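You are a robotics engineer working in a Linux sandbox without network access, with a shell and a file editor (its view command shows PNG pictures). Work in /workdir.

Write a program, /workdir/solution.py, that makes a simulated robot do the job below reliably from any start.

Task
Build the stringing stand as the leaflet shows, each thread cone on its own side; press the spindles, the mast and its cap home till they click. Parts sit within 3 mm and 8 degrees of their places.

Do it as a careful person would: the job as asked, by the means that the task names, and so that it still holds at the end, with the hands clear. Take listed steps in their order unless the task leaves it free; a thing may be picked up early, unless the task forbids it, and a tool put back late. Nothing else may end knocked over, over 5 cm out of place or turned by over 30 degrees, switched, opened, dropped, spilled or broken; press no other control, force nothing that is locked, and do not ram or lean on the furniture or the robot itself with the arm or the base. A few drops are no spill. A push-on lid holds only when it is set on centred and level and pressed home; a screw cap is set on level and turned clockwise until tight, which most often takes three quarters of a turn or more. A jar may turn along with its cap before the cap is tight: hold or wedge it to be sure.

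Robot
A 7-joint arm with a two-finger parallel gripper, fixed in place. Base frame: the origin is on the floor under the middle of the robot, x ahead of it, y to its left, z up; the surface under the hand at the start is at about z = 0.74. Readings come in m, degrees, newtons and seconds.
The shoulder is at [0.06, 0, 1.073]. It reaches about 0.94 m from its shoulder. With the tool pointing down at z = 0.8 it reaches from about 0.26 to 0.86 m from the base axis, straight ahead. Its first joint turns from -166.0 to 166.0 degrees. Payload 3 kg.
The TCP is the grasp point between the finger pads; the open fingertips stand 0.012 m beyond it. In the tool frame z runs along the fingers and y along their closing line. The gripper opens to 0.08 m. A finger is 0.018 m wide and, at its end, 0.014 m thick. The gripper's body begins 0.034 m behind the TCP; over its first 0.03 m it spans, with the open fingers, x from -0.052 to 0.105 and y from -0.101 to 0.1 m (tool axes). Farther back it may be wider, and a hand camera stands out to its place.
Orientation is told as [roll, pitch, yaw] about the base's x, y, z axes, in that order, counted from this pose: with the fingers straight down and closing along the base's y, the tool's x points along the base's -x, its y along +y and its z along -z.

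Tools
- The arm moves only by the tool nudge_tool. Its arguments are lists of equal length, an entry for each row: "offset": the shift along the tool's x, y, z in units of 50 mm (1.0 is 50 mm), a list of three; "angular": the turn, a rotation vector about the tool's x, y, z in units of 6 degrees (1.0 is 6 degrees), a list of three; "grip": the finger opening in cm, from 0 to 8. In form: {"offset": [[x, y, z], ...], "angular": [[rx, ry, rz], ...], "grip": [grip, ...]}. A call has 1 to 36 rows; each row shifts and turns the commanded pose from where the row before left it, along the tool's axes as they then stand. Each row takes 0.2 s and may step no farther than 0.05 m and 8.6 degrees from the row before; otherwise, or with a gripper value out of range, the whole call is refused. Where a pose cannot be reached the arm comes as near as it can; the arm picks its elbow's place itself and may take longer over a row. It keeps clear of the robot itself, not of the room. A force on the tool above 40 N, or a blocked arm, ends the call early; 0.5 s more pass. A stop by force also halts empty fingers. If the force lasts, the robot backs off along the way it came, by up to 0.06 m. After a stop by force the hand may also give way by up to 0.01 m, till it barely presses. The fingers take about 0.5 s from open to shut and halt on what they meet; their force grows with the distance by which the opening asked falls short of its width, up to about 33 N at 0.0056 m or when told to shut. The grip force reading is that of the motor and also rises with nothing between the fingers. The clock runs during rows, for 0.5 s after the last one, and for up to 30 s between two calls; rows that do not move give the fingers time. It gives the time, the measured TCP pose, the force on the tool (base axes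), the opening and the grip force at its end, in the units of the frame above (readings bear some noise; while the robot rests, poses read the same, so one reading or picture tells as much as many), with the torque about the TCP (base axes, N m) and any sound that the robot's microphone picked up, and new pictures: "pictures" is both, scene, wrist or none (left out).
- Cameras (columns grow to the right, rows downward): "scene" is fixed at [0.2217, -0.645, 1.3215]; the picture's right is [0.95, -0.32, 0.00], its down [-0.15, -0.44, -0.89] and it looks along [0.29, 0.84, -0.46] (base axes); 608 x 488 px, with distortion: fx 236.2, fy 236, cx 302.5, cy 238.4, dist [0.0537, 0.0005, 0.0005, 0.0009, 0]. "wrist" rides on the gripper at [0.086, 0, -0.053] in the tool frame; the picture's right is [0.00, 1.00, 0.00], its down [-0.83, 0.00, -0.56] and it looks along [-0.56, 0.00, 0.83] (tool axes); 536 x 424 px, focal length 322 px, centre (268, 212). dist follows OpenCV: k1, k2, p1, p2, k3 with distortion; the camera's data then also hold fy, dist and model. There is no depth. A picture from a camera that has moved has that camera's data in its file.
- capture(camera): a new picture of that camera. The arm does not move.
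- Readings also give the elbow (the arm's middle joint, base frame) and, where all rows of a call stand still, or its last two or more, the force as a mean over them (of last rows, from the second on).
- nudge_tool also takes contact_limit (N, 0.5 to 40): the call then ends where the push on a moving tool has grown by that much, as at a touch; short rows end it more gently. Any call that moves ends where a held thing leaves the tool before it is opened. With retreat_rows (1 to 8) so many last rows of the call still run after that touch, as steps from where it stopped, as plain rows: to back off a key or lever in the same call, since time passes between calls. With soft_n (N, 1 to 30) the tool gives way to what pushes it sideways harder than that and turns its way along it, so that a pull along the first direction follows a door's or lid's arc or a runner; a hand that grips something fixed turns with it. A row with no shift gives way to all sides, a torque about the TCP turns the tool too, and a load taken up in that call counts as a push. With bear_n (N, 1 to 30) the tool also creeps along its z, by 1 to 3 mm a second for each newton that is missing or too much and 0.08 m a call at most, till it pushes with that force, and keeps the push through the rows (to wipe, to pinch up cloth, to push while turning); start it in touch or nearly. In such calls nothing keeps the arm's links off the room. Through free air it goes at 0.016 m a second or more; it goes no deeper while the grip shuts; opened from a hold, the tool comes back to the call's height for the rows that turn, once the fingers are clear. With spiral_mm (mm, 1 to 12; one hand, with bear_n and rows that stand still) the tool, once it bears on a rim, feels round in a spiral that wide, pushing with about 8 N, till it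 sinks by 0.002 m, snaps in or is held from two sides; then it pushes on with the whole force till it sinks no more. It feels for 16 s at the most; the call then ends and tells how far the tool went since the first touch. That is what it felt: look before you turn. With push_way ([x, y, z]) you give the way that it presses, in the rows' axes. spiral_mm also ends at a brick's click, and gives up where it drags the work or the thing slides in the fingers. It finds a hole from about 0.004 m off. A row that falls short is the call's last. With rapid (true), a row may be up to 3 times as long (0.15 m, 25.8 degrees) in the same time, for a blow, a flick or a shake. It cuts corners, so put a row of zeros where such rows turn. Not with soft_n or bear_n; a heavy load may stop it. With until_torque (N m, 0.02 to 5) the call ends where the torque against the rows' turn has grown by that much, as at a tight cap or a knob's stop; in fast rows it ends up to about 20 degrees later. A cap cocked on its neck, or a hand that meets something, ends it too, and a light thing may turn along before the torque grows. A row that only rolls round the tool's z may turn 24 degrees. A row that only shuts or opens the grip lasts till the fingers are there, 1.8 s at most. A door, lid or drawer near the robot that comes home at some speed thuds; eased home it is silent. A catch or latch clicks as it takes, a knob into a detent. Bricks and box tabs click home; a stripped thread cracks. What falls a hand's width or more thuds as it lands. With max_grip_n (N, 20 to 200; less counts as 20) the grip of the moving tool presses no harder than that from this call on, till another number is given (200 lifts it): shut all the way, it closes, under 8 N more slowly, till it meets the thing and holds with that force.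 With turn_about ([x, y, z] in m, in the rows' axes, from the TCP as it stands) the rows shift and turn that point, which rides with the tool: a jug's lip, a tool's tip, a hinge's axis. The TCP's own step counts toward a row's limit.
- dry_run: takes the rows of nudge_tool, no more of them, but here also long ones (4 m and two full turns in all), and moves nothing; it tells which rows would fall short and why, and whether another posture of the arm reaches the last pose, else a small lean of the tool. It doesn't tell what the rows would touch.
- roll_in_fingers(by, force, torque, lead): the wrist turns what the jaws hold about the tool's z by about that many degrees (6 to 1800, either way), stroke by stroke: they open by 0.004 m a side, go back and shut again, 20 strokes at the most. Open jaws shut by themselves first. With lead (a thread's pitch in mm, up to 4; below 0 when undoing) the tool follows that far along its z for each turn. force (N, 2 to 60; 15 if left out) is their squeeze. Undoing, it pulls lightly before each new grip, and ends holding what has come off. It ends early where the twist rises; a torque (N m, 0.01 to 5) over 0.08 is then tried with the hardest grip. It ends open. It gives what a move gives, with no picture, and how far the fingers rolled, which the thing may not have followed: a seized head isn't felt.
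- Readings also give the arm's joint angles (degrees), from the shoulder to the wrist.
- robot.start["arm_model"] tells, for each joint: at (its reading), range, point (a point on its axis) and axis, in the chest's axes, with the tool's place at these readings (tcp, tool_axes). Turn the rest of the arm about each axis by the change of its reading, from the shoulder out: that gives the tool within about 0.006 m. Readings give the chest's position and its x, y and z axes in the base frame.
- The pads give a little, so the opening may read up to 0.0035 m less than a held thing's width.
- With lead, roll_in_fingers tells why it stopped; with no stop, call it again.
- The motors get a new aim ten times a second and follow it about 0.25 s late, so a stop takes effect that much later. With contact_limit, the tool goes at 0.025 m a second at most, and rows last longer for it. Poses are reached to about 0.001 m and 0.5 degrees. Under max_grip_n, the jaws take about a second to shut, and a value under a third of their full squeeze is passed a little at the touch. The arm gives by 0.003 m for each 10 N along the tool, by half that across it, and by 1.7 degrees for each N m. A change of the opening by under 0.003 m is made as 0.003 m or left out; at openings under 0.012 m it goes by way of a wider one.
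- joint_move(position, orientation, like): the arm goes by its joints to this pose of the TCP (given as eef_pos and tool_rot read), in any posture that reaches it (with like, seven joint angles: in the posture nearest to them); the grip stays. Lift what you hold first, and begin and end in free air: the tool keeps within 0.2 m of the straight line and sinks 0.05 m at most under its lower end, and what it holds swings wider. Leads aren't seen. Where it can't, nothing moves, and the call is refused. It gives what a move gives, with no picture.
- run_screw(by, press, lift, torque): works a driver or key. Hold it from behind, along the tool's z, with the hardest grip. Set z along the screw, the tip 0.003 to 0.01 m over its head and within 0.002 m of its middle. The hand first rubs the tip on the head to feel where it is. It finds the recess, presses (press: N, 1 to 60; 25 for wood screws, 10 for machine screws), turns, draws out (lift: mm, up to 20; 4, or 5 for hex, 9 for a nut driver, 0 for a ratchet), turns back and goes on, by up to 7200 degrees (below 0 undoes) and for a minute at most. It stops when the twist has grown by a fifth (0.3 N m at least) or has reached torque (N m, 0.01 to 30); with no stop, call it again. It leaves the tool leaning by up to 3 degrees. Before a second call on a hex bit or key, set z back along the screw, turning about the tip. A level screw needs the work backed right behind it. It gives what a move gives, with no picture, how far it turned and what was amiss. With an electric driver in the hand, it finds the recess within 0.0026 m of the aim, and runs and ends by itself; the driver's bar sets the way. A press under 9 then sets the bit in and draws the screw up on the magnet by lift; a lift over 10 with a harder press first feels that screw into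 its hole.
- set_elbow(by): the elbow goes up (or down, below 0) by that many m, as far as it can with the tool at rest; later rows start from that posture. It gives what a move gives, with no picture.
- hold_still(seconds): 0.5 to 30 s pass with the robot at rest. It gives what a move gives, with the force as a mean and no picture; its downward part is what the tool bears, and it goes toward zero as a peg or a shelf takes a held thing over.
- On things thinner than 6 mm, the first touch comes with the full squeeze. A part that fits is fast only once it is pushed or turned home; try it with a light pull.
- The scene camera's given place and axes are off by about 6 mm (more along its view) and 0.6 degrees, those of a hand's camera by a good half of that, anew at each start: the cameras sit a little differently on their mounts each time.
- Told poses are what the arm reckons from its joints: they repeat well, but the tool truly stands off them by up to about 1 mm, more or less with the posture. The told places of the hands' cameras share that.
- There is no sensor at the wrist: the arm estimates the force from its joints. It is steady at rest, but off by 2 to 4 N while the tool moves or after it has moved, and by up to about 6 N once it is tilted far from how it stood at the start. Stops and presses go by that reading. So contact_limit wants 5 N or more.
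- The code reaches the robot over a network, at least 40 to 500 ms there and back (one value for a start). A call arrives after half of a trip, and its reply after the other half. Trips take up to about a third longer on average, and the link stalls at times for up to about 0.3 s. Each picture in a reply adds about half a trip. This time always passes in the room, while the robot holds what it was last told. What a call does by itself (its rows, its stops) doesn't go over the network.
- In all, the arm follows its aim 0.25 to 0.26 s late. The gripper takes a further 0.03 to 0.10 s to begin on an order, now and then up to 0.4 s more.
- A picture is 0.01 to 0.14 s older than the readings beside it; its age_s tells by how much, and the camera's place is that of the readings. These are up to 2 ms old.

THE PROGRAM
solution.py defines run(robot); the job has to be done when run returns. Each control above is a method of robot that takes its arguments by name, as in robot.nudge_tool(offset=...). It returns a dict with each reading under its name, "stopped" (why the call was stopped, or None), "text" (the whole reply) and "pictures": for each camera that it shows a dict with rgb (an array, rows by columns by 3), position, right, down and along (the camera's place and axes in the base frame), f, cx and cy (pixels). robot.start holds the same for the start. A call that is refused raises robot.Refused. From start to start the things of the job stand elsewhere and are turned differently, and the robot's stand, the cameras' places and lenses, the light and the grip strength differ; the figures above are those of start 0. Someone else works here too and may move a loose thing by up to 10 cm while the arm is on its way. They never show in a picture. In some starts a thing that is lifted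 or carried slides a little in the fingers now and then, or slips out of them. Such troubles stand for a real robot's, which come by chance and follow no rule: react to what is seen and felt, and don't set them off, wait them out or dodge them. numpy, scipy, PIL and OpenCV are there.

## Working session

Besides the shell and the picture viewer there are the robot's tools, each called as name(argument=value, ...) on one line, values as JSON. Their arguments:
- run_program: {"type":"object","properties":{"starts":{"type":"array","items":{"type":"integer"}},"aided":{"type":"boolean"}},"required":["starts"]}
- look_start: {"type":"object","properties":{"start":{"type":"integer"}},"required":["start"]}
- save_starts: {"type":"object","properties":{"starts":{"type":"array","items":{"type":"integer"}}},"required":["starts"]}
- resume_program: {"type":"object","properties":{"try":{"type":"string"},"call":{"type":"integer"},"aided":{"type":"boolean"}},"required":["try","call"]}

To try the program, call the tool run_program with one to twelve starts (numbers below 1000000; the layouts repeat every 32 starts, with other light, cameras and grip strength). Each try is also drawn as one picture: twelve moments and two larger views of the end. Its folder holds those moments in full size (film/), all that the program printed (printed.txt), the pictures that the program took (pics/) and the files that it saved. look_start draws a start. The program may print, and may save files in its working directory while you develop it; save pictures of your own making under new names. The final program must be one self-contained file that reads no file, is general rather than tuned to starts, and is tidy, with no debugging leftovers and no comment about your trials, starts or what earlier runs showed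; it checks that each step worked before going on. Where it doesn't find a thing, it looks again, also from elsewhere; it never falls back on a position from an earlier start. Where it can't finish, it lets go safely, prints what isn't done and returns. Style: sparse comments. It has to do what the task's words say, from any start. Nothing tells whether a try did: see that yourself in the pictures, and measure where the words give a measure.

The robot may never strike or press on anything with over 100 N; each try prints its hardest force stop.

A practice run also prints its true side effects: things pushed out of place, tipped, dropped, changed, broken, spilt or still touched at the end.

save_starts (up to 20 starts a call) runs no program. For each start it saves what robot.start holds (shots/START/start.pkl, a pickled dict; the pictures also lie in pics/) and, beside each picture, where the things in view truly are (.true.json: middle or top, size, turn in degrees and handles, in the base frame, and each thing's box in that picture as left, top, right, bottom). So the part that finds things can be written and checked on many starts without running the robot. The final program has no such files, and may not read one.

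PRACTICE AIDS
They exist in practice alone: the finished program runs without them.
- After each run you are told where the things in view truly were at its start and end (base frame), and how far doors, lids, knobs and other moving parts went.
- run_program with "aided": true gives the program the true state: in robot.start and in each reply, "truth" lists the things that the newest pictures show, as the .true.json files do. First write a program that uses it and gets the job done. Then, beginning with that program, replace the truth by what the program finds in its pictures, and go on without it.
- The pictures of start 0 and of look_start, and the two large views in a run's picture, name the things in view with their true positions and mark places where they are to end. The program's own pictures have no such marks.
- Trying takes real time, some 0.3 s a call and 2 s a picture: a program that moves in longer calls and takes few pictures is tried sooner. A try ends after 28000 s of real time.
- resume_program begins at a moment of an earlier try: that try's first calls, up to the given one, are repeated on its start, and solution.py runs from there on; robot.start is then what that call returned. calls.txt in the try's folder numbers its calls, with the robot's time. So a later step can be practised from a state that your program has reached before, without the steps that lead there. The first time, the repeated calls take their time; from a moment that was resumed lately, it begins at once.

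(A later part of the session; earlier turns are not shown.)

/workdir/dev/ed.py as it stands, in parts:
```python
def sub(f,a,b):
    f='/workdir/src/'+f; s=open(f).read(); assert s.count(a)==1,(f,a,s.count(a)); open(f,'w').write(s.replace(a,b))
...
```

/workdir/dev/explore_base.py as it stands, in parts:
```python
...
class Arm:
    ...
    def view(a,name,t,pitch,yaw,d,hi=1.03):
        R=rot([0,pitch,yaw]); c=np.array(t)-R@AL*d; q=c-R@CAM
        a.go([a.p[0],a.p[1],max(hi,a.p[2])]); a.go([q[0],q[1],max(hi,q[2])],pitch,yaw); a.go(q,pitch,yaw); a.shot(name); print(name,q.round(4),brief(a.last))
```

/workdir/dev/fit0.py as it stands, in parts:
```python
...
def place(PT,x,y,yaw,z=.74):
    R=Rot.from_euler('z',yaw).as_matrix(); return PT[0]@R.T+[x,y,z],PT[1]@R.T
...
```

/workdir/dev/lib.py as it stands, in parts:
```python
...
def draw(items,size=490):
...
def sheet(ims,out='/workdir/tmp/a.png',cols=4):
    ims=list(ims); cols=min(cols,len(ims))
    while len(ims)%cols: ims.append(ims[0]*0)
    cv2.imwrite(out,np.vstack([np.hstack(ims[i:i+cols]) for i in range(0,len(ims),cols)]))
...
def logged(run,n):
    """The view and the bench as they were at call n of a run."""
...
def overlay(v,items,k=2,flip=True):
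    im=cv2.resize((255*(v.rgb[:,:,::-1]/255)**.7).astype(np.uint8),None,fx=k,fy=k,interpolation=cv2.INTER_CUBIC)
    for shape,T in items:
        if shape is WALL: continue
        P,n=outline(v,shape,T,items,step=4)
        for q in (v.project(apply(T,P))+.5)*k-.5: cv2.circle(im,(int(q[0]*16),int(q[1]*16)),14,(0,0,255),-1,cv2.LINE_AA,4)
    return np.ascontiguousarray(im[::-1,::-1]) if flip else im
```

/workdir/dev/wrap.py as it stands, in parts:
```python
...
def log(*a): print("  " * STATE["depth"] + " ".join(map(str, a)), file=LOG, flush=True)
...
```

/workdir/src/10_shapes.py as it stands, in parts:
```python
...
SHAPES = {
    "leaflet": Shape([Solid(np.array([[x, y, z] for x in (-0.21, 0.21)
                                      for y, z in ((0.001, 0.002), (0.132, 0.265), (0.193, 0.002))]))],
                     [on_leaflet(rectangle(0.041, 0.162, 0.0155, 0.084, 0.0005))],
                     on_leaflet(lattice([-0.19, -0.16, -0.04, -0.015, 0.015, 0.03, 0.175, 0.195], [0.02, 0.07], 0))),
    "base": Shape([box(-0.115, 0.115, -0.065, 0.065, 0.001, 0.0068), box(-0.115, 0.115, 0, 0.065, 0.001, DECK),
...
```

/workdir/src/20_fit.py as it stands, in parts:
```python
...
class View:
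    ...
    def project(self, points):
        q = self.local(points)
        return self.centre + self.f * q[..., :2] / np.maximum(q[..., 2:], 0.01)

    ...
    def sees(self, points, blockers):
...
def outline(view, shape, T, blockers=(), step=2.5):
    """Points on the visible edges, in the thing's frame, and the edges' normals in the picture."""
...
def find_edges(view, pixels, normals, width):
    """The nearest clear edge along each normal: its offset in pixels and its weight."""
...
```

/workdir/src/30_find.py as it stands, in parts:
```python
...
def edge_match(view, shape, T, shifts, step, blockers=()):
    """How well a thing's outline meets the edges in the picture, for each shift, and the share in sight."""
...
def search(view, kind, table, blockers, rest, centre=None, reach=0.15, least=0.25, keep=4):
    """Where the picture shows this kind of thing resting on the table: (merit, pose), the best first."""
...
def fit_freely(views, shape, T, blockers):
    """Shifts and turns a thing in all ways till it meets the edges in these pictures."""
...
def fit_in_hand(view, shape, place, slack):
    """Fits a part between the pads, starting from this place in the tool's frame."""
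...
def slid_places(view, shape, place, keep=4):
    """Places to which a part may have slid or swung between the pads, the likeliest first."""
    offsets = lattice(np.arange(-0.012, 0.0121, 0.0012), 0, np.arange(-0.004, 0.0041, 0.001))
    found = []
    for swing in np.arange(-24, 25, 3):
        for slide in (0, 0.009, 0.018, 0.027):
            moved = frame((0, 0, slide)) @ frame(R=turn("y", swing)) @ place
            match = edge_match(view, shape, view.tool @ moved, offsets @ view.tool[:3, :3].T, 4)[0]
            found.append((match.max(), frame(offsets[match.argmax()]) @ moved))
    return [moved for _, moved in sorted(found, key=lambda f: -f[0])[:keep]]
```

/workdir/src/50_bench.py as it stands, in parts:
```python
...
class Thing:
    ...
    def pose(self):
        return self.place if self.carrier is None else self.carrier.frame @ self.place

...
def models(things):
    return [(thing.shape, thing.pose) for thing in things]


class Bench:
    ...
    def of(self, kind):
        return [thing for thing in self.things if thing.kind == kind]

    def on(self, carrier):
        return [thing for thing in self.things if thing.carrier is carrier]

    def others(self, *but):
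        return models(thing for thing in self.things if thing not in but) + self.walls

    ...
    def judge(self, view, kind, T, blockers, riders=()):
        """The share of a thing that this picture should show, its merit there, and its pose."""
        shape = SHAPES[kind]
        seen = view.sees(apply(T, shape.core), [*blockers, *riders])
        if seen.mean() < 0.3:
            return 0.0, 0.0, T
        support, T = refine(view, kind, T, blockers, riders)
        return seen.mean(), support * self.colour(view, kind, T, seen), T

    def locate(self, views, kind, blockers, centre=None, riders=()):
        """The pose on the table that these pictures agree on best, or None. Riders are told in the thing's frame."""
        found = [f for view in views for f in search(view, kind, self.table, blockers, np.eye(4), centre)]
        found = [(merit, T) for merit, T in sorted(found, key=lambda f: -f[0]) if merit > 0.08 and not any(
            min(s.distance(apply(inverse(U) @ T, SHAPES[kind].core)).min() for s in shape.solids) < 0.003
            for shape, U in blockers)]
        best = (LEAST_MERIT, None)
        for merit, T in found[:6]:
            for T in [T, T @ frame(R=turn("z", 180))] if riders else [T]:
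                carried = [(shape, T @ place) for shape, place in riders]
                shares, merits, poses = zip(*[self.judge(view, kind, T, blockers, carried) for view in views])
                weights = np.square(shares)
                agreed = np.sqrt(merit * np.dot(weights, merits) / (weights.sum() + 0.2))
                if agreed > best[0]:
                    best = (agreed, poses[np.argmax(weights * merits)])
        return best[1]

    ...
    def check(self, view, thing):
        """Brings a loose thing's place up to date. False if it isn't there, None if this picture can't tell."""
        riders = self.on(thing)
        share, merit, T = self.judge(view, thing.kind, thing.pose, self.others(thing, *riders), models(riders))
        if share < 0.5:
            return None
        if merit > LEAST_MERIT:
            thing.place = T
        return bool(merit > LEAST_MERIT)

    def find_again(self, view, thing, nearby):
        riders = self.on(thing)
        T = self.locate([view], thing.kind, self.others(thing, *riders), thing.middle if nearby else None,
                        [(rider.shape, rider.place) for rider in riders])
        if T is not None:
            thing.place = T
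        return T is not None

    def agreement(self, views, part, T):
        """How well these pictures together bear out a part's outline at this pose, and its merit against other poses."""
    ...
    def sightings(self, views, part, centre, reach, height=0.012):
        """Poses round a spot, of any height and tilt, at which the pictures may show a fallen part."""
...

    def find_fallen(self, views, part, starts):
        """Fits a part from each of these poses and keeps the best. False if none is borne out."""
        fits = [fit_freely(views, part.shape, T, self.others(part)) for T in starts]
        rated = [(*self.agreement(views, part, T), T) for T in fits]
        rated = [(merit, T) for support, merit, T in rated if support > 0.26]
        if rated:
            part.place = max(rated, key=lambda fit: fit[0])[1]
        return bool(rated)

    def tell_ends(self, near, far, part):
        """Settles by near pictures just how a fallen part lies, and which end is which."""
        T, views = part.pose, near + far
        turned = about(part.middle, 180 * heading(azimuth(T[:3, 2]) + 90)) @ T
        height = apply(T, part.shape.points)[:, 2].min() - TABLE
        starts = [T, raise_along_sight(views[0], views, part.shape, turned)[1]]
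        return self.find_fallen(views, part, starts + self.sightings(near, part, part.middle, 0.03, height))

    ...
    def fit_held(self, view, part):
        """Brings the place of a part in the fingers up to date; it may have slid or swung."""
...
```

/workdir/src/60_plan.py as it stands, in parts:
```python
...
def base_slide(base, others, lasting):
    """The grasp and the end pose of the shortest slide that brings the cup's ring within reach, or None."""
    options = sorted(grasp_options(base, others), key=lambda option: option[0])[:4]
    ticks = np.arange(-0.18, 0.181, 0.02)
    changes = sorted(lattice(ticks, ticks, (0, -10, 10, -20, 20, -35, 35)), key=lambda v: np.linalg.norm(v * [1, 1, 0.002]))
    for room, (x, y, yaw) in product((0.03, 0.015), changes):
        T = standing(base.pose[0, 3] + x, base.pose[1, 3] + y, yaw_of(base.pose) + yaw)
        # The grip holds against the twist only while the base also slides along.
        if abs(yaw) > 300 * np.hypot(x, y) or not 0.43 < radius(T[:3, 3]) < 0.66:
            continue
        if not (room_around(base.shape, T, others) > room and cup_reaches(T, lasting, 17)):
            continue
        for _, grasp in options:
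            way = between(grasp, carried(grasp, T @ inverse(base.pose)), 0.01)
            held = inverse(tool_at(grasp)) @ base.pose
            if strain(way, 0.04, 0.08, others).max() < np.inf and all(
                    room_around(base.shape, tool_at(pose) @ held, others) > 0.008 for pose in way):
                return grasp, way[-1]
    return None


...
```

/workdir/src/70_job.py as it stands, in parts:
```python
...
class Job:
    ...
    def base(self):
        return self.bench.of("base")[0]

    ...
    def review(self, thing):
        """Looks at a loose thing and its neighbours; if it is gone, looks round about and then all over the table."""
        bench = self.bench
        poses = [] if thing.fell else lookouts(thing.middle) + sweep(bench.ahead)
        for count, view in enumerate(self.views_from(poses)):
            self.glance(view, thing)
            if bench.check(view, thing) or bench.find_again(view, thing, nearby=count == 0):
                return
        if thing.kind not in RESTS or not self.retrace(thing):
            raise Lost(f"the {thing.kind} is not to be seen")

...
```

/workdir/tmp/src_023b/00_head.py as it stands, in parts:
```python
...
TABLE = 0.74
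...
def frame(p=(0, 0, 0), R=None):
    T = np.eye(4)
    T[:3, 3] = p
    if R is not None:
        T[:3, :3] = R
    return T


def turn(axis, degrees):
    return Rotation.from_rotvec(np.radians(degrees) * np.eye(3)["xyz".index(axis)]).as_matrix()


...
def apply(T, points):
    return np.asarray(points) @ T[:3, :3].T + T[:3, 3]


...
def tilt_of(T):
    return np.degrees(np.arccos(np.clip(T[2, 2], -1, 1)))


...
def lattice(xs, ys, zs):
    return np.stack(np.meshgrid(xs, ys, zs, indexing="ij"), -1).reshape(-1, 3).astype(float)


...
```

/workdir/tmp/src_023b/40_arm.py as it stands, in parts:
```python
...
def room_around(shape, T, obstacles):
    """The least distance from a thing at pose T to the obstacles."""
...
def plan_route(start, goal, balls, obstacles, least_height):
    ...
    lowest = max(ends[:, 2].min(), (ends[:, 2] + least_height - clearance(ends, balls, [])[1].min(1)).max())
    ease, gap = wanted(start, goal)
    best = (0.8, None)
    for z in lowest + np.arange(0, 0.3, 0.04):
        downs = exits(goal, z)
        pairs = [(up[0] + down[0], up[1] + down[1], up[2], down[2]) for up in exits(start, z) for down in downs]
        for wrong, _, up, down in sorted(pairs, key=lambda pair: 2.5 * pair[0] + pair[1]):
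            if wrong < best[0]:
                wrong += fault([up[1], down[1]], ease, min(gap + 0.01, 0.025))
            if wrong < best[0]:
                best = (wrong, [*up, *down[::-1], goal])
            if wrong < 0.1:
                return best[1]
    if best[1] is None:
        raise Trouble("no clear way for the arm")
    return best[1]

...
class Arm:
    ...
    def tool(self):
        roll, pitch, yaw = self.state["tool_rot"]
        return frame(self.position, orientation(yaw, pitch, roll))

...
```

```bash
cd /workdir && cat > dev/t_slid.py <<'E'
exec(open('/workdir/dev/lib.py').read())
import re
items=[]
for f in sorted(glob.glob('/workdir/runs/02[1245]_start*/log.txt')):
    run=f.split('/')[-2]; last=None; k=0
    for l in open(f):
        if '> pick' in l: k=0
        m=re.search(r'fit_held view(\d+) (\w+)',l)
        if m and m[2] in ('spindle','mast'):
            k+=1
            if k<=2: items.append((run,int(m[1]),m[2]))
def explained(v,shape,place):
    T=v.tool@place; P,n=outline(v,shape,T)
    o,w=find_edges(v,v.project(apply(T,P)),n,1.5); met=w*np.exp(-o**2)
    return (met-.35).sum(),len(P)
out=[]
for run,n,kind in items[int(sys.argv[1])::2]:
    v,b=logged(run,n); p=b.on(b.arm)[0]
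    s,pl=fit_in_hand(v,p.shape,p.place,1)
    c=[fit_in_hand(v,p.shape,st,3) for st in slid_places(v,p.shape,pl)]
    c=[(x[0],np.linalg.norm(x[1][:3,3]-pl[:3,3]),explained(v,p.shape,x[1])) for x in c]
    far=[x for x in c if x[1]>.003]
    e=explained(v,p.shape,pl)
    if far:
        x=max(far); print(run,n,kind,'s%.2f e%.0f/%d'%(s,*e),'far d%.0f ds%+.3f de%+.0f'%(x[1]*1e3,x[0]-s,x[2][0]-e[0]),flush=True)
    else: print(run,n,kind,'s%.2f e%.0f/%d'%(s,*e),'-',flush=True)
E
for i in 0 1; do OMP_NUM_THREADS=1 timeout 560 python3 dev/t_slid.py $i > tmp/slid$i.txt 2>&1 & done; wait; cat tmp/slid?.txt | wc -l; cat tmp/slid?.txt | grep far | awk '{print substr($8,3)+0, $0}' | sort -gr | head -50
```

```text
298
0.273 021_start23 26 spindle s0.44 e12/125 far d15 ds+0.273 de+43
0.231 025_start74 416 mast s0.30 e-15/277 far d22 ds+0.231 de+66
0.207 025_start82 419 mast s0.33 e-2/121 far d5 ds+0.207 de+26
0.204 024_start76 417 mast s0.60 e36/141 far d12 ds+0.204 de+20
0.186 024_start75 247 mast s0.60 e36/144 far d13 ds+0.186 de+17
0.185 025_start82 317 mast s0.36 e1/122 far d5 ds+0.185 de+24
0.184 025_start82 387 mast s0.37 e2/117 far d5 ds+0.184 de+24
0.184 024_start83 167 mast s0.34 e-3/324 far d16 ds+0.184 de+61
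0.183 025_start118 108 spindle s0.27 e-16/183 far d28 ds+0.183 de+33
0.181 024_start82 399 mast s0.46 e15/140 far d4 ds+0.181 de+27
0.17 025_start74 447 mast s0.49 e18/121 far d8 ds+0.170 de+14
0.167 025_start82 547 mast s0.37 e2/121 far d6 ds+0.167 de+21
0.166 025_start82 579 mast s0.38 e3/128 far d5 ds+0.166 de+22
0.157 025_start85 343 mast s0.48 e20/143 far d6 ds+0.157 de+23
0.137 025_start82 451 mast s0.43 e10/117 far d6 ds+0.137 de+18
0.128 025_start85 279 mast s0.50 e22/129 far d9 ds+0.128 de+11
0.12 025_start82 643 mast s0.44 e11/116 far d4 ds+0.120 de+16
0.118 025_start74 535 mast s0.55 e21/108 far d13 ds+0.118 de+7
0.116 024_start76 260 mast s0.22 e-27/211 far d22 ds+0.116 de+17
0.114 024_start82 336 mast s0.42 e8/137 far d4 ds+0.114 de+17
0.112 025_start74 752 mast s0.44 e11/123 far d4 ds+0.112 de+13
0.107 025_start74 719 mast s0.47 e13/110 far d12 ds+0.107 de+9
0.105 024_start76 479 mast s0.63 e41/146 far d4 ds+0.105 de+16
0.104 024_start76 511 mast s0.65 e43/146 far d4 ds+0.104 de+16
0.1 024_start82 305 mast s0.41 e8/136 far d4 ds+0.100 de+15
0.099 024_start127 323 mast s0.53 e31/169 far d10 ds+0.099 de+14
0.095 024_start76 420 mast s0.46 e13/122 far d11 ds+0.095 de+15
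0.091 024_start82 367 mast s0.43 e12/145 far d4 ds+0.091 de+14
0.084 025_start82 254 mast s0.69 e31/89 far d13 ds+0.084 de+7
0.081 025_start82 286 mast s0.49 e17/125 far d5 ds+0.081 de+11
0.075 024_start75 250 mast s0.52 e21/120 far d13 ds+0.075 de+15
0.071 024_start76 295 mast s0.45 e14/132 far d5 ds+0.071 de+10
0.07 025_start82 675 mast s0.38 e3/118 far d3 ds+0.070 de+11
0.07 025_start82 611 mast s0.42 e8/122 far d5 ds+0.070 de+9
0.069 025_start82 355 mast s0.44 e10/118 far d4 ds+0.069 de+10
0.069 024_start82 274 mast s0.43 e11/139 far d3 ds+0.069 de+12
0.068 024_start76 323 mast s0.61 e38/149 far d3 ds+0.068 de+13
0.062 025_start85 476 mast s0.49 e18/127 far d4 ds+0.062 de+8
0.057 025_start85 312 mast s0.61 e38/141 far d8 ds+0.057 de+11
0.056 025_start87 226 mast s0.39 e5/131 far d7 ds+0.056 de+8
0.048 025_start88 255 mast s0.49 e18/128 far d3 ds+0.048 de+7
0.035 021_start25 169 mast s0.51 e53/327 far d7 ds+0.035 de+9
0.034 025_start74 657 mast s0.51 e44/267 far d5 ds+0.034 de+0
0.031 022_start70 70 spindle s0.63 e31/110 far d8 ds+0.031 de+7
0.031 022_start64 54 spindle s0.72 e42/114 far d3 ds+0.031 de-0
0.031 022_start64 51 spindle s0.64 e36/124 far d4 ds+0.031 de+1
0.023 024_start82 243 mast s0.48 e17/129 far d13 ds+0.023 de-2
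0.019 025_start85 380 mast s0.50 e20/133 far d4 ds+0.019 de+2
0.015 025_start85 444 mast s0.48 e17/127 far d4 ds+0.015 de+2
0.014 025_start118 165 spindle s0.59 e31/129 far d3 ds+0.014 de+1
```

```bash
cd /workdir && grep "025_start74 1[67]" tmp/slid?.txt; cat > dev/t_slid2.py <<'E'
exec(open('/workdir/dev/lib.py').read())
v,b=logged('025_start74',169); p=b.on(b.arm)[0]
s,pl=fit_in_hand(v,p.shape,p.place,1); print(s,pl[:3,3])
for st in slid_places(v,p.shape,pl,8):
    x=fit_in_hand(v,p.shape,st,3); print(st[:3,3].round(4),round(x[0],2),x[1][:3,3].round(4))
ims=[]
for d in (.012,.015,.018,.021):
    x=fit_in_hand(v,p.shape,pl@frame((0,0,-d)),3); print(d,round(x[0],2),x[1][:3,3].round(4))
    ims+=draw([(v,p.shape,v.tool@x[1],[])])
sheet(ims)
E
OMP_NUM_THREADS=1 python3 dev/t_slid2.py; for r in runs/021* runs/022*; do grep -o "j3=[-0-9.]*" $r/log.txt | cut -c4- | awk -v r=$r '{a=$1<0?-$1:$1; if(a>m)m=a} END{printf "%s:%d ", substr(r,6), m}'; done
```

```text
tmp/slid0.txt:025_start74 169 spindle s0.54 e22/115 far d10 ds-0.069 de-7
0.5407429081136818 [-0.02014766  0.00107573  0.07688426]
[-0.0116  0.0011  0.0855] 0.46 [-0.0136  0.0011  0.0848]
[-0.0121  0.0011  0.0844] 0.47 [-0.014   0.0013  0.0844]
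[-0.0104  0.0011  0.0835] 0.46 [-0.0129  0.0012  0.0836]
[-0.0109  0.0011  0.0834] 0.47 [-0.0134  0.0014  0.0835]
[-0.0062  0.0011  0.0773] 0.45 [-0.0058  0.0008  0.0775]
[-0.0033  0.0011  0.075 ] 0.45 [-0.0042  0.0008  0.0757]
[-0.0165  0.0011  0.0809] 0.51 [-0.0206  0.0012  0.0837]
[-0.0115  0.0011  0.0831] 0.48 [-0.0149  0.0015  0.0841]
0.012 0.54 [-0.0221  0.0013  0.0908]
0.015 0.55 [-0.0224  0.0013  0.0913]
0.018 0.7 [-0.025   0.0013  0.0942]
0.021 0.55 [-0.0266  0.0014  0.0962]
021_start20:27 021_start21:23 021_start22:48 021_start23:21 021_start25:44 021_start26:44 021_start27:50 021_start28:34 021_start29:39 021_start30:147 021_start31:32 021_start54:44 022_start64:33 022_start65:27 022_start66:45 022_start67:19 022_start68:36 022_start69:22 022_start70:25 022_start71:29 022_start72:37 022_start73:30 022_start86:30 022_start95:42 
```

View /workdir/tmp/a.png

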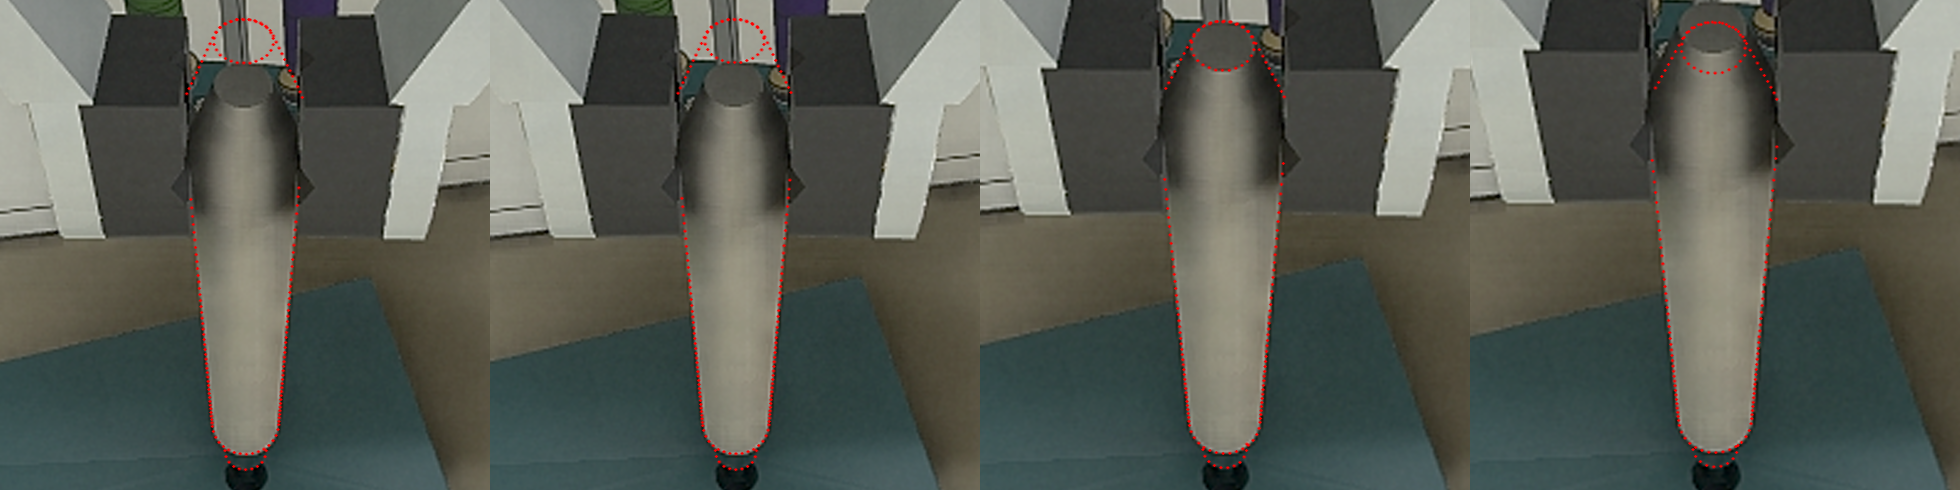

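```bash
cd /workdir && cat > dev/st_stand.py <<'E'
import re,glob
for f in sorted(glob.glob('/workdir/runs/02[345]_start*/log.txt')):
    L=[l.strip() for l in open(f)]; run=f.split('/')[-2]
    for i,l in enumerate(L):
        m=re.match(r'> release (mast|spindle)\[(\S+) (\S+) (\S+) y\S+ t(\S+)\] \[.* t0.0\] None',l)
        if not m: continue
        j=i
        while not L[j].startswith('> put_down'): j-=1
        k=j
        while not L[k].startswith('> pick'): k-=1
        moves=[x for x in L[j:i] if x.startswith('#')]
        P=lambda x:re.search(r'\] \[(\S+), (\S+), (\S+)\]',x)
        views=[re.search(r'view(\d+).*-> (\S+)',x).groups() for x in L[j:i] if x.startswith('fit_held')]
        res=next((x for x in L[i:] if x.startswith('choose') and 'tell' not in x and L[L.index(x,i)-1].startswith(('<','tell'))),'')
        te=next((x for x in L[i:] if x.startswith('tell_ends')),'')
        t=re.search(r't([\d.]+)\] ->',te)
        pk=re.search(r't([\d.]+)\] \(.* p(\S+)\)',L[k])
        oo='OOR' if any('out of reach' in x for x in L[i:i+4]) else ''
        print(run,m[1],'from t%s p%s'%pk.groups(),'hover p',P(moves[-2])[2],'end p',P(moves[-1])[2],'roll',P(moves[-1])[1],'z',m[4],'tcp',re.search(r', (\S+)\] \[',moves[-1])[1],'stop' if 'stopped' in moves[-1] else '-',views,oo,'=>',t and t[1])
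E
python3 dev/st_stand.py | sort -k2,2 -s
```

```text
024_start127 mast from t89.9 p40.0 hover p -47.5 end p -51.9 roll -0.3 z 0.7406 tcp 0.9116 stop [('320', '0.6866'), ('323', '0.5801')]  => 0.4
024_start75 mast from t103.7 p55.0 hover p -50.2 end p -50.3 roll -0.1 z 0.7386 tcp 0.9075 stop [('247', '0.7859'), ('250', '0.5956')]  => 0.1
024_start76 mast from t98.1 p-35.0 hover p 51.7 end p 51.8 roll 0.4 z 0.7365 tcp 0.8404 - [('260', '0.3399'), ('263', '0.2643')]  => 89.5
024_start76 mast from t89.4 p40.0 hover p -46.9 end p -51.2 roll 0.8 z 0.7381 tcp 0.9077 stop [('323', '0.6088'), ('326', '0.5057')]  => 89.3
024_start76 mast from t90.0 p40.0 hover p -50.6 end p -51.0 roll -0.1 z 0.7380 tcp 0.9075 - [('417', '0.8026'), ('420', '0.5545')]  => 92.1
024_start76 mast from t89.3 p40.0 hover p -48.9 end p -52.8 roll 0.2 z 0.7397 tcp 0.9073 stop [('479', '0.736'), ('483', '0.5406')]  => 87.5
024_start76 mast from t89.1 p40.0 hover p -48.7 end p -51.0 roll -0.1 z 0.7380 tcp 0.9073 stop [('511', '0.7514'), ('515', '0.6106')]  => 0.2
024_start82 mast from t89.8 p40.0 hover p -50.1 end p -51.1 roll -0.2 z 0.7383 tcp 0.8385 stop [('399', '0.6364'), ('402', '0.458')]  => 0.1
025_start74 mast from t0.0 p10.0 hover p 10.1 end p 10.0 roll -0.1 z 0.7404 tcp 0.9332 stop [('416', '0.5295'), ('419', '0.3412')]  => 90.9
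025_start74 mast from t90.0 p40.0 hover p -50.9 end p -50.4 roll 0.0 z 0.7418 tcp 0.8158 stop [('478', '0.5584'), ('481', '0.4297')]  => 0.2
025_start74 mast from t90.0 p-30.0 hover p 59.6 end p 55.8 roll -0.2 z 0.7366 tcp 0.908 - [('591', '0.536'), ('595', '0.5569')]  => 86.0
025_start74 mast from t85.4 p35.0 hover p -50.1 end p -51.0 roll 0.4 z 0.7408 tcp 0.8159 stop [('622', '0.5446'), ('628', '0.3514')] OOR => 90.8
025_start74 mast from t89.9 p-30.0 hover p 59.9 end p 58.9 roll -0.1 z 0.7376 tcp 0.907 - [('688', '0.565'), ('691', '0.5367')]  => 85.5
025_start74 mast from t90.2 p35.0 hover p -54.3 end p -54.3 roll 0.0 z 0.7398 tcp 0.8153 stop [('752', '0.5515'), ('755', '0.4692')]  => 0.3
025_start82 mast from t90.0 p35.0 hover p -54.7 end p -57.1 roll -0.1 z 0.7401 tcp 0.8136 stop [('286', '0.569'), ('289', '0.4506')]  => 91.6
025_start82 mast from t89.3 p40.0 hover p -54.3 end p -54.5 roll 0.6 z 0.7405 tcp 0.8142 stop [('324', '0.4939'), ('327', '0.4711')]  => 87.5
025_start82 mast from t86.4 p35.0 hover p -51.1 end p -58.3 roll -0.5 z 0.7424 tcp 0.8142 stop [('355', '0.4411'), ('359', '0.5124')]  => 89.4
025_start82 mast from t87.2 p40.0 hover p -49.7 end p -51.1 roll 0.2 z 0.7392 tcp 0.8169 - [('387', '0.5546'), ('391', '0.4853')]  => 98.2
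025_start82 mast from t80.9 p30.0 hover p -53.0 end p -57.7 roll 0.2 z 0.7423 tcp 0.8165 stop [('419', '0.5337'), ('423', '0.5007')]  => 87.7
025_start82 mast from t87.3 p40.0 hover p -48.6 end p -50.2 roll 0.0 z 0.7387 tcp 0.815 stop [('451', '0.5706'), ('455', '0.4341')]  => 80.9
025_start82 mast from t79.4 p30.0 hover p -47.7 end p -49.4 roll 0.3 z 0.7402 tcp 0.816 stop [('483', '0.4904'), ('487', '0.4333')]  => 92.0
025_start82 mast from t90.1 p40.0 hover p -53.9 end p -53.7 roll -0.4 z 0.7402 tcp 0.8138 stop [('516', '0.5164'), ('519', '0.4703')]  => 91.7
025_start82 mast from t89.3 p40.0 hover p -50.9 end p -51.9 roll -0.8 z 0.7407 tcp 0.8174 - [('547', '0.5362'), ('551', '0.5106')]  => 82.0
025_start82 mast from t81.1 p30.0 hover p -52.1 end p -54.0 roll 0.2 z 0.7395 tcp 0.8169 stop [('579', '0.5421'), ('583', '0.5037')]  => 87.2
025_start82 mast from t86.2 p35.0 hover p -51.1 end p -51.7 roll 0.0 z 0.7409 tcp 0.8152 stop [('611', '0.4189'), ('615', '0.457')]  => 92.3
025_start82 mast from t90.0 p40.0 hover p -50.3 end p -52.5 roll 0.2 z 0.7400 tcp 0.8141 stop [('643', '0.5599'), ('646', '0.523')]  => 91.7
025_start82 mast from t89.3 p40.0 hover p -48.6 end p -50.6 roll -0.3 z 0.7392 tcp 0.8145 stop [('675', '0.4477'), ('679', '0.5229')]  => 0.2
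025_start85 mast from t69.3 p15.0 hover p -51.1 end p -56.9 roll 0.5 z 0.7362 tcp 0.8747 - [('279', '0.6277'), ('284', '0.6222')]  => 88.7
025_start85 mast from t90.6 p40.0 hover p -50.9 end p -52.0 roll -0.3 z 0.7414 tcp 0.8625 stop [('312', '0.61'), ('315', '0.5659')]  => 92.5
025_start85 mast from t90.5 p40.0 hover p -51.3 end p -51.4 roll -0.3 z 0.7378 tcp 0.8638 stop [('349', '0.6044'), ('352', '0.4926')]  => 90.0
025_start85 mast from t90.3 p35.0 hover p -55.1 end p -55.5 roll 0.7 z 0.7416 tcp 0.8153 stop [('380', '0.5043'), ('384', '0.462')]  => 90.8
025_start85 mast from t89.7 p40.0 hover p -52.8 end p -53.9 roll 0.0 z 0.7406 tcp 0.8132 stop [('412', '0.584'), ('416', '0.5699')]  => 91.9
025_start85 mast from t89.7 p40.0 hover p -50.5 end p -59.3 roll -0.1 z 0.7421 tcp 0.8132 stop [('444', '0.4822'), ('448', '0.5515')]  => 87.6
025_start85 mast from t89.6 p40.0 hover p -49.9 end p -49.9 roll -0.4 z 0.7413 tcp 0.8146 stop [('476', '0.4913'), ('480', '0.4838')]  => 0.3
025_start88 mast from t89.2 p35.0 hover p -52.5 end p -54.5 roll -0.1 z 0.7401 tcp 0.8149 stop [('252', '0.4749'), ('255', '0.5195')]  => 0.2
024_start118 spindle from t89.9 p40.0 hover p -49.3 end p -49.3 roll -1.7 z 0.7780 tcp 0.8571 stop [('150', '0.6691'), ('153', '0.5983')]  => 0.1
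024_start127 spindle from t90.1 p45.0 hover p -44.1 end p -44.9 roll -0.2 z 0.7403 tcp 0.7926 stop [('117', '0.6267'), ('122', '0.4952')]  => 91.7
024_start74 spindle from t90.2 p50.0 hover p -40.4 end p -40.4 roll 0.1 z 0.7402 tcp 0.8196 stop [('50', '0.7399'), ('53', '0.7274')]  => 0.2
024_start75 spindle from t90.0 p-30.0 hover p 60.2 end p 60.0 roll -0.6 z 0.7396 tcp 0.7902 stop [('78', '0.6044'), ('82', '0.6143')]  => 0.3
024_start81 spindle from t89.6 p-30.0 hover p 60.1 end p 58.1 roll -0.4 z 0.7411 tcp 0.8206 stop [('52', '0.7011'), ('55', '0.6208')]  => 0.2
025_start118 spindle from t90.3 p-30.0 hover p 59.3 end p 59.3 roll 0.2 z 0.7398 tcp 0.7848 stop [('108', '0.6325'), ('112', '0.5925')]  => 0.2
025_start118 spindle from t0.1 p15.0 hover p 14.9 end p 14.9 roll -0.2 z 0.7402 tcp 0.8202 stop [('190', '0.6176'), ('193', '0.5573')]  => None
025_start74 spindle from t90.1 p35.0 hover p -55.3 end p -55.3 roll 0.1 z 0.7402 tcp 0.8187 stop [('138', '0.6745'), ('141', '0.5825')]  => 0.2
025_start74 spindle from t0.2 p15.0 hover p 14.6 end p 14.7 roll -0.2 z 0.7394 tcp 0.8375 stop [('246', '0.6731'), ('249', '0.6843')]  => 0.1
025_start79 spindle from t89.8 p35.0 hover p -54.2 end p -54.8 roll 0.7 z 0.7400 tcp 0.8191 stop [('99', '0.5726'), ('102', '0.6699')]  => 0.1
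025_start80 spindle from t89.6 p35.0 hover p -54.2 end p -54.7 roll 0.0 z 0.7401 tcp 0.8188 stop [('56', '0.6588'), ('60', '0.5818')]  => 0.3
025_start81 spindle from t89.7 p-30.0 hover p 60.0 end p 60.5 roll 0.1 z 0.7410 tcp 0.8198 stop [('96', '0.6891'), ('99', '0.6242')]  => 0.4
025_start84 spindle from t89.7 p-30.0 hover p 60.5 end p 60.1 roll 0.1 z 0.7399 tcp 0.8012 stop [('52', '0.6025'), ('55', '0.6004')]  => 0.3
```

```bash
cd /workdir && cat > dev/t_mh.py <<'E'
exec(open('/workdir/dev/lib.py').read())
ims=[]
for run,n0,n in (('025_start85',444,448),('025_start82',516,519),('024_start76',417,420),('025_start74',591,595)):
    v0,b0=logged(run,n0); v,b=logged(run,n); p0=b0.on(b0.arm)[0]
    for vv in (v0,v):
        s,pl=fit_in_hand(vv,p0.shape,p0.place,1)
        print(run,n,round(s,2),(pl[:3,3]-p0.place[:3,3]).round(4),Rotation.from_matrix(pl[:3,:3]@p0.place[:3,:3].T).as_rotvec(degrees=True).round(1))
    ims+=[overlay(v0,[(p0.shape,v0.tool@p0.place)],1),overlay(v,[(p0.shape,v.tool@p0.place)],1)]
sheet(ims,cols=4)
E
OMP_NUM_THREADS=1 python3 dev/t_mh.py
```

```text
025_start85 448 0.48 [ 0.0011 -0.0004 -0.0007] [ 0.3  0.9 -0.1]
025_start85 448 0.48 [ 0.001  -0.0005 -0.0004] [ 0.3  0.7 -0.1]
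025_start82 519 0.43 [0.0001 0.0005 0.0002] [-0.4  0.1  0.4]
025_start82 519 0.49 [ 0.0019 -0.0005 -0.001 ] [ 0.3  1.3 -0.4]
024_start76 420 0.6 [-0.0049  0.0011  0.0061] [-0.2 -2.3  0.3]
024_start76 420 0.56 [ 0.0027  0.001  -0.0027] [-0.3  1.2  0.2]
025_start74 595 0.54 [ 0.0027 -0.0001  0.0011] [0.  1.  0.1]
025_start74 595 0.45 [-0.0004  0.0024 -0.0005] [-0.8 -0.1 -0.4]
```

View /workdir/tmp/a.png

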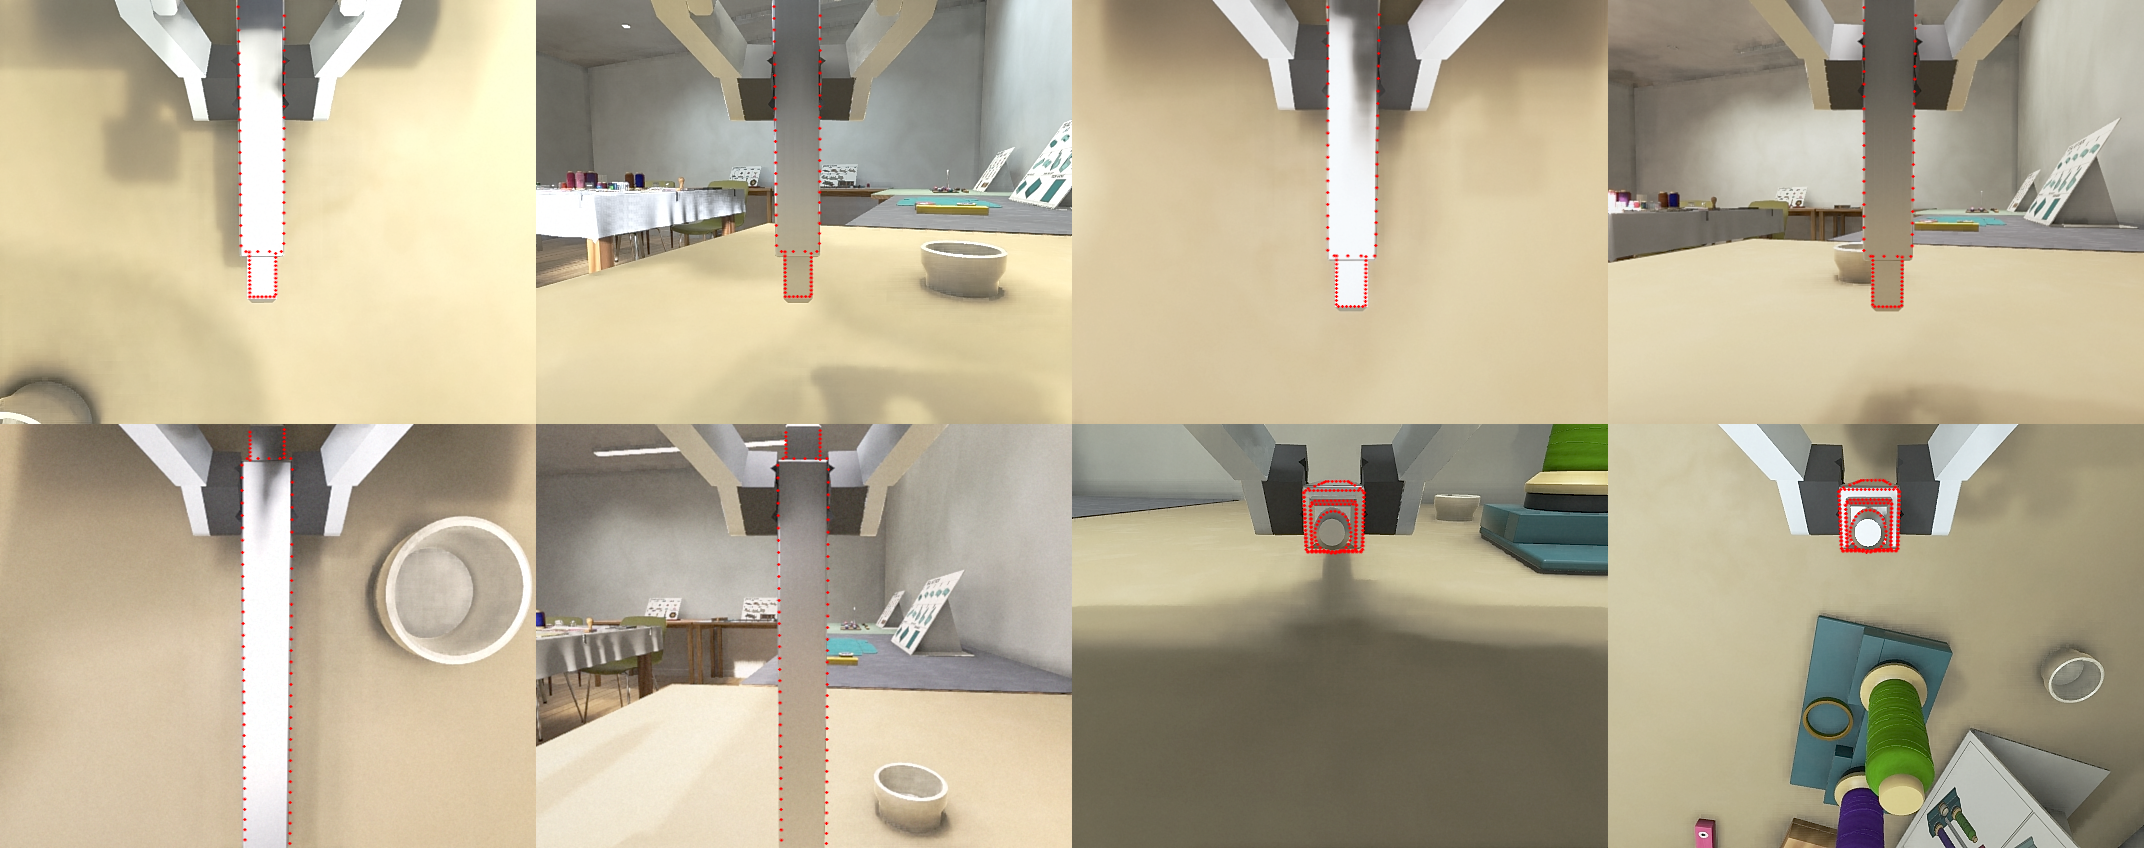

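```bash
cd /workdir && cp -r src tmp/src_025 && cat dev/ed.py && cat > tmp/e1.py <<'E'
exec(open('/workdir/dev/ed.py').read())
sub('30_find','''    """Places to which a part may have slid or swung between the pads, the likeliest first."""
    offsets = lattice(np.arange(-0.012, 0.0121, 0.0012), 0, np.arange(-0.004, 0.0041, 0.001))
    found = []
    for swing in np.arange(-24, 25, 3):
        for slide in (0, 0.009, 0.018, 0.027):
            moved = frame((0, 0, slide)) @ frame(R=turn("y", swing)) @ place
            match = edge_match(view, shape, view.tool @ moved, offsets @ view.tool[:3, :3].T, 4)[0]
            found.append((match.max(), frame(offsets[match.argmax()]) @ moved))
    return [moved for _, moved in sorted(found, key=lambda f: -f[0])[:keep]]''',
'''    """The likeliest places to which a part may have swung between the pads, and those to which it may have sunk."""
    offsets = lattice(np.arange(-0.012, 0.0121, 0.0012), 0, np.arange(-0.004, 0.0041, 0.001))
    found = []
    for swing, slide in product(np.arange(-24, 25, 3), (0, 0.009, 0.018, 0.027)):
        moved = frame((0, 0, slide), turn("y", swing)) @ place
        match = edge_match(view, shape, view.tool @ moved, offsets @ view.tool[:3, :3].T, 4)[0]
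        found.append((match.max(), frame(offsets[match.argmax()]) @ moved))
    sunk = [frame(-by * view.tool[2, :3] * [1, 0, 1]) @ place for by in np.arange(0.004, 0.033, 0.002)]
    return [moved for _, moved in sorted(found, key=lambda f: -f[0])[:keep]] + sunk''')
sub('50_bench','''    def others(self, *but):''','''    def riders(self, thing):
        return [(rider.shape, rider.place) for rider in self.on(thing)]

    def others(self, *but):''')
sub('50_bench','''        """The share of a thing that this picture should show, its merit there, and its pose."""
        shape = SHAPES[kind]
        seen = view.sees(apply(T, shape.core), [*blockers, *riders])''','''        """The share of a thing that this picture should show, its merit there, and its pose. Riders are told in its frame."""
        riders = [(shape, T @ place) for shape, place in riders]
        seen = view.sees(apply(T, SHAPES[kind].core), [*blockers, *riders])''')
sub('50_bench','''or None. Riders are told in the thing's frame."""''','''or None."""''')
sub('50_bench','''                carried = [(shape, T @ place) for shape, place in riders]
                shares, merits, poses = zip(*[self.judge(view, kind, T, blockers, carried) for view in views])''','''                shares, merits, poses = zip(*[self.judge(view, kind, T, blockers, riders) for view in views])''')
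sub('50_bench','''        riders = self.on(thing)
        share, merit, T = self.judge(view, thing.kind, thing.pose, self.others(thing, *riders), models(riders))''','''        share, merit, T = self.judge(view, thing.kind, thing.pose, self.others(thing, *self.on(thing)), self.riders(thing))''')
sub('50_bench','''        riders = self.on(thing)
        T = self.locate([view], thing.kind, self.others(thing, *riders), thing.middle if nearby else None,
                        [(rider.shape, rider.place) for rider in riders])
        if T is not None:
            thing.place = T
        return T is not None''','''        """Searches a picture for a loose thing, and takes the find unless the known place fits better."""
        others, riders = self.others(thing, *self.on(thing)), self.riders(thing)
        T = self.locate([view], thing.kind, others, thing.middle if nearby else None, riders)
        if T is not None:
            thing.place = max((self.judge(view, thing.kind, U, others, riders) for U in (T, thing.pose)), key=lambda f: f[1])[2]
        return T is not None''')
sub('50_bench','''    def find_fallen(self, views, part, starts):
        """Fits a part from each of these poses and keeps the best. False if none is borne out."""
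        fits = [fit_freely(views, part.shape, T, self.others(part)) for T in starts]
        rated = [(*self.agreement(views, part, T), T) for T in fits]
        rated = [(merit, T) for support, merit, T in rated if support > 0.26]
        if rated:''','''    def find_fallen(self, views, part, starts, slack=0.03):
        """Fits a part from each of these poses and keeps the best that rests on something. False if none is borne out."""
        others, rated = self.others(part), []
        for T in (fit_freely(views, part.shape, start, others) for start in starts):
            support, merit = self.agreement(views, part, T)
            afloat = min(apply(T, part.shape.points)[:, 2].min() - TABLE, max(room_around(part.shape, T, others), 0))
            if support > 0.26:
                rated.append((merit / (1 + (afloat / slack) ** 2), T))
        if rated:''')
sub('50_bench','''        return self.find_fallen(views, part, starts + self.sightings(near, part, part.middle, 0.03, height))''',
'''        return self.find_fallen(views, part, starts + self.sightings(near, part, part.middle, 0.03, height), 0.007)''')
sub('70_job','''            if bench.check(view, thing) or bench.find_again(view, thing, nearby=count == 0):
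                return''','''            there = bench.check(view, thing)
            if bench.find_again(view, thing, nearby=there or count == 0) or there:
                return''')
sub('40_arm','''ease, min(gap + 0.01, 0.025))''','''ease, np.clip(gap + 0.01, 0.015, 0.025))''')
E
python3 tmp/e1.py && cat > dev/t_c1.py <<'E'
exec(open('/workdir/dev/lib.py').read())
v,b=logged('025_start74',169); p=b.on(b.arm)[0]; p.gripped=p.place; t=time.time(); print(b.fit_held(v,p),p.place[:3,3],time.time()-t)
v,b=logged('025_start118',28); base=b.of('base')[0]; t=time.time(); print(base.pose[:3,3],b.check(v,base),base.pose[:3,3],b.find_again(v,base,True),base.pose[:3,3],time.time()-t)
near=[logged('025_start89',n)[0] for n in (145,148,151)]; far=[logged('025_start89',n)[0] for n in (138,140,142)]
v,b=logged('025_start89',145); part=[t for t in b.of('seat') if t.carrier is None][0]; print(part.pose[:3,3],tilt_of(part.pose))
print(b.tell_ends(near,far,part),part.pose[:3,3],tilt_of(part.pose))
E
OMP_NUM_THREADS=1 python3 dev/t_c1.py
```

```text
def sub(f,a,b):
    f='/workdir/src/'+f; s=open(f).read(); assert s.count(a)==1,(f,a,s.count(a)); open(f,'w').write(s.replace(a,b))
def between_(f,a,z,b):
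    """Replaces from a up to (not including) z."""
    f='/workdir/src/'+f; s=open(f).read(); assert s.count(a)==1,(f,a,s.count(a)); i=s.index(a); j=s.index(z,i+len(a)) if z else len(s); open(f,'w').write(s[:i]+b+s[j:])Traceback (most recent call last):
  File "/workdir/tmp/e1.py", line 2, in <module>
    sub('30_find','''    """Places to which a part may have slid or swung between the pads, the likeliest first."""
    ~~~^^^^^^^^^^^^^^^^^^^^^^^^^^^^^^^^^^^^^^^^^^^^^^^^^^^^^^^^^^^^^^^^^^^^^^^^^^^^^^^^^^^^^^^^^^^^^^^^^^^^^^^^^^^^
        offsets = lattice(np.arange(-0.012, 0.0121, 0.0012), 0, np.arange(-0.004, 0.0041, 0.001))
        ^^^^^^^^^^^^^^^^^^^^^^^^^^^^^^^^^^^^^^^^^^^^^^^^^^^^^^^^^^^^^^^^^^^^^^^^^^^^^^^^^^^^^^^^^
    ...<14 lines>...
        sunk = [frame(-by * view.tool[2, :3] * [1, 0, 1]) @ place for by in np.arange(0.004, 0.033, 0.002)]
        ^^^^^^^^^^^^^^^^^^^^^^^^^^^^^^^^^^^^^^^^^^^^^^^^^^^^^^^^^^^^^^^^^^^^^^^^^^^^^^^^^^^^^^^^^^^^^^^^^^^
        return [moved for _, moved in sorted(found, key=lambda f: -f[0])[:keep]] + sunk''')
        ^^^^^^^^^^^^^^^^^^^^^^^^^^^^^^^^^^^^^^^^^^^^^^^^^^^^^^^^^^^^^^^^^^^^^^^^^^^^^^^^^^^
  File "<string>", line 2, in sub
FileNotFoundError: [Errno 2] No such file or directory: '/workdir/src/30_find'
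python3.13: can't open file '/workdir/dev/t_c1.py': [Errno 2] No such file or directory
```

```bash
cd /workdir && sed -i "s#f='/workdir/src/'+f;#f='/workdir/src/'+f.removesuffix('.py')+'.py';#" dev/ed.py && python3 tmp/e1.py && cat > dev/t_c1.py <<'E'
exec(open('/workdir/dev/lib.py').read())
v,b=logged('025_start74',169); p=b.on(b.arm)[0]; p.gripped=p.place; t=time.time(); print(b.fit_held(v,p),p.place[:3,3],time.time()-t)
v,b=logged('025_start118',28); base=b.of('base')[0]; t=time.time(); print(base.pose[:3,3],b.check(v,base),base.pose[:3,3],b.find_again(v,base,True),base.pose[:3,3],time.time()-t)
near=[logged('025_start89',n)[0] for n in (145,148,151)]; far=[logged('025_start89',n)[0] for n in (138,140,142)]
v,b=logged('025_start89',145); part=[t for t in b.of('seat') if t.carrier is None][0]; print(part.pose[:3,3],tilt_of(part.pose))
print(b.tell_ends(near,far,part),part.pose[:3,3],tilt_of(part.pose))
E
OMP_NUM_THREADS=1 python3 dev/t_c1.py
```

```text
0.6964276673130217 [-0.02498486  0.00131905  0.0942428 ] 1.2790441513061523
[ 0.44021937 -0.21637964  0.74      ] True [ 0.43916394 -0.21508081  0.74      ] True [ 0.43544227 -0.18731351  0.74      ] 5.911316633224487
[0.28990698 0.6025144  0.74990937] 6.756473822122602
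True [0.29089375 0.60150903 0.7610994 ] 177.44098600708818
```

```bash
cd /workdir && grep "#[0-9]* t" runs/021_start30/log.txt | sed 's/^ *//' | awk '{match($0,/j3=[-0-9.]*/); v=substr($0,RSTART+3,RLENGTH-3)+0; if (v>50||v<-50) print}' | cut -c1-150 | head -20; sed -n 1,5p runs/021_start30/calls.txt | cut -c1-200
```

```text
#226 t471.0 x22 [0.2338, 0.3863, 0.8624] [0.1, -24.7, 42.0] F[-1.4, 0.1, -0.1] w0.0507 j3=117.1 j5=13.2 
#227 t474.1 x12 [0.2335, 0.3878, 0.8111] [0.0, -24.7, 42.0] F[-0.8, -0.2, 0.4] w0.0507 j3=141.6 j5=0.8 
#229 t477.8 x5 [0.2328, 0.3876, 0.7917] [0.2, -25.1, 41.4] F[-1.6, -2.9, -1.7] w0.0507 j3=145.4 j5=-0.5 
#230 t478.7 x1 [0.2334, 0.3874, 0.7862] [0.2, -25.1, 41.4] F[-0.5, 0.3, -0.6] w0.0507 j3=146.2 j5=-1.0 
#232 t482.7 x8 [0.2337, 0.3878, 0.776] [0.2, -25.1, 41.4] F[-0.4, -0.3, -0.2] w0.0507 j3=147.8 j5=-1.7 
#233 t483.9 x2 [0.2336, 0.3876, 0.7741] [0.2, -25.1, 41.4] F[-1.5, -0.9, 1.6] w0.0507 j3=147.9 j5=-1.8 stopped in row 2: the force on the tool changed
#234 t485.2 x2 [0.2336, 0.3877, 0.7741] [0.2, -25.1, 41.4] F[-1.1, -1.1, 0.0] w0.0627 j3=147.9 j5=-1.9 
#235 t486.8 x4 [0.2333, 0.387, 0.8102] [-0.3, -25.3, 41.6] F[-0.6, 0.0, -0.8] w0.0627 j3=140.4 j5=1.3 
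1 2.1 s nudge_tool
2 2.3 s capture
3 6.8 s nudge_tool
4 7.0 s capture
5 11.2 s nudge_tool
```

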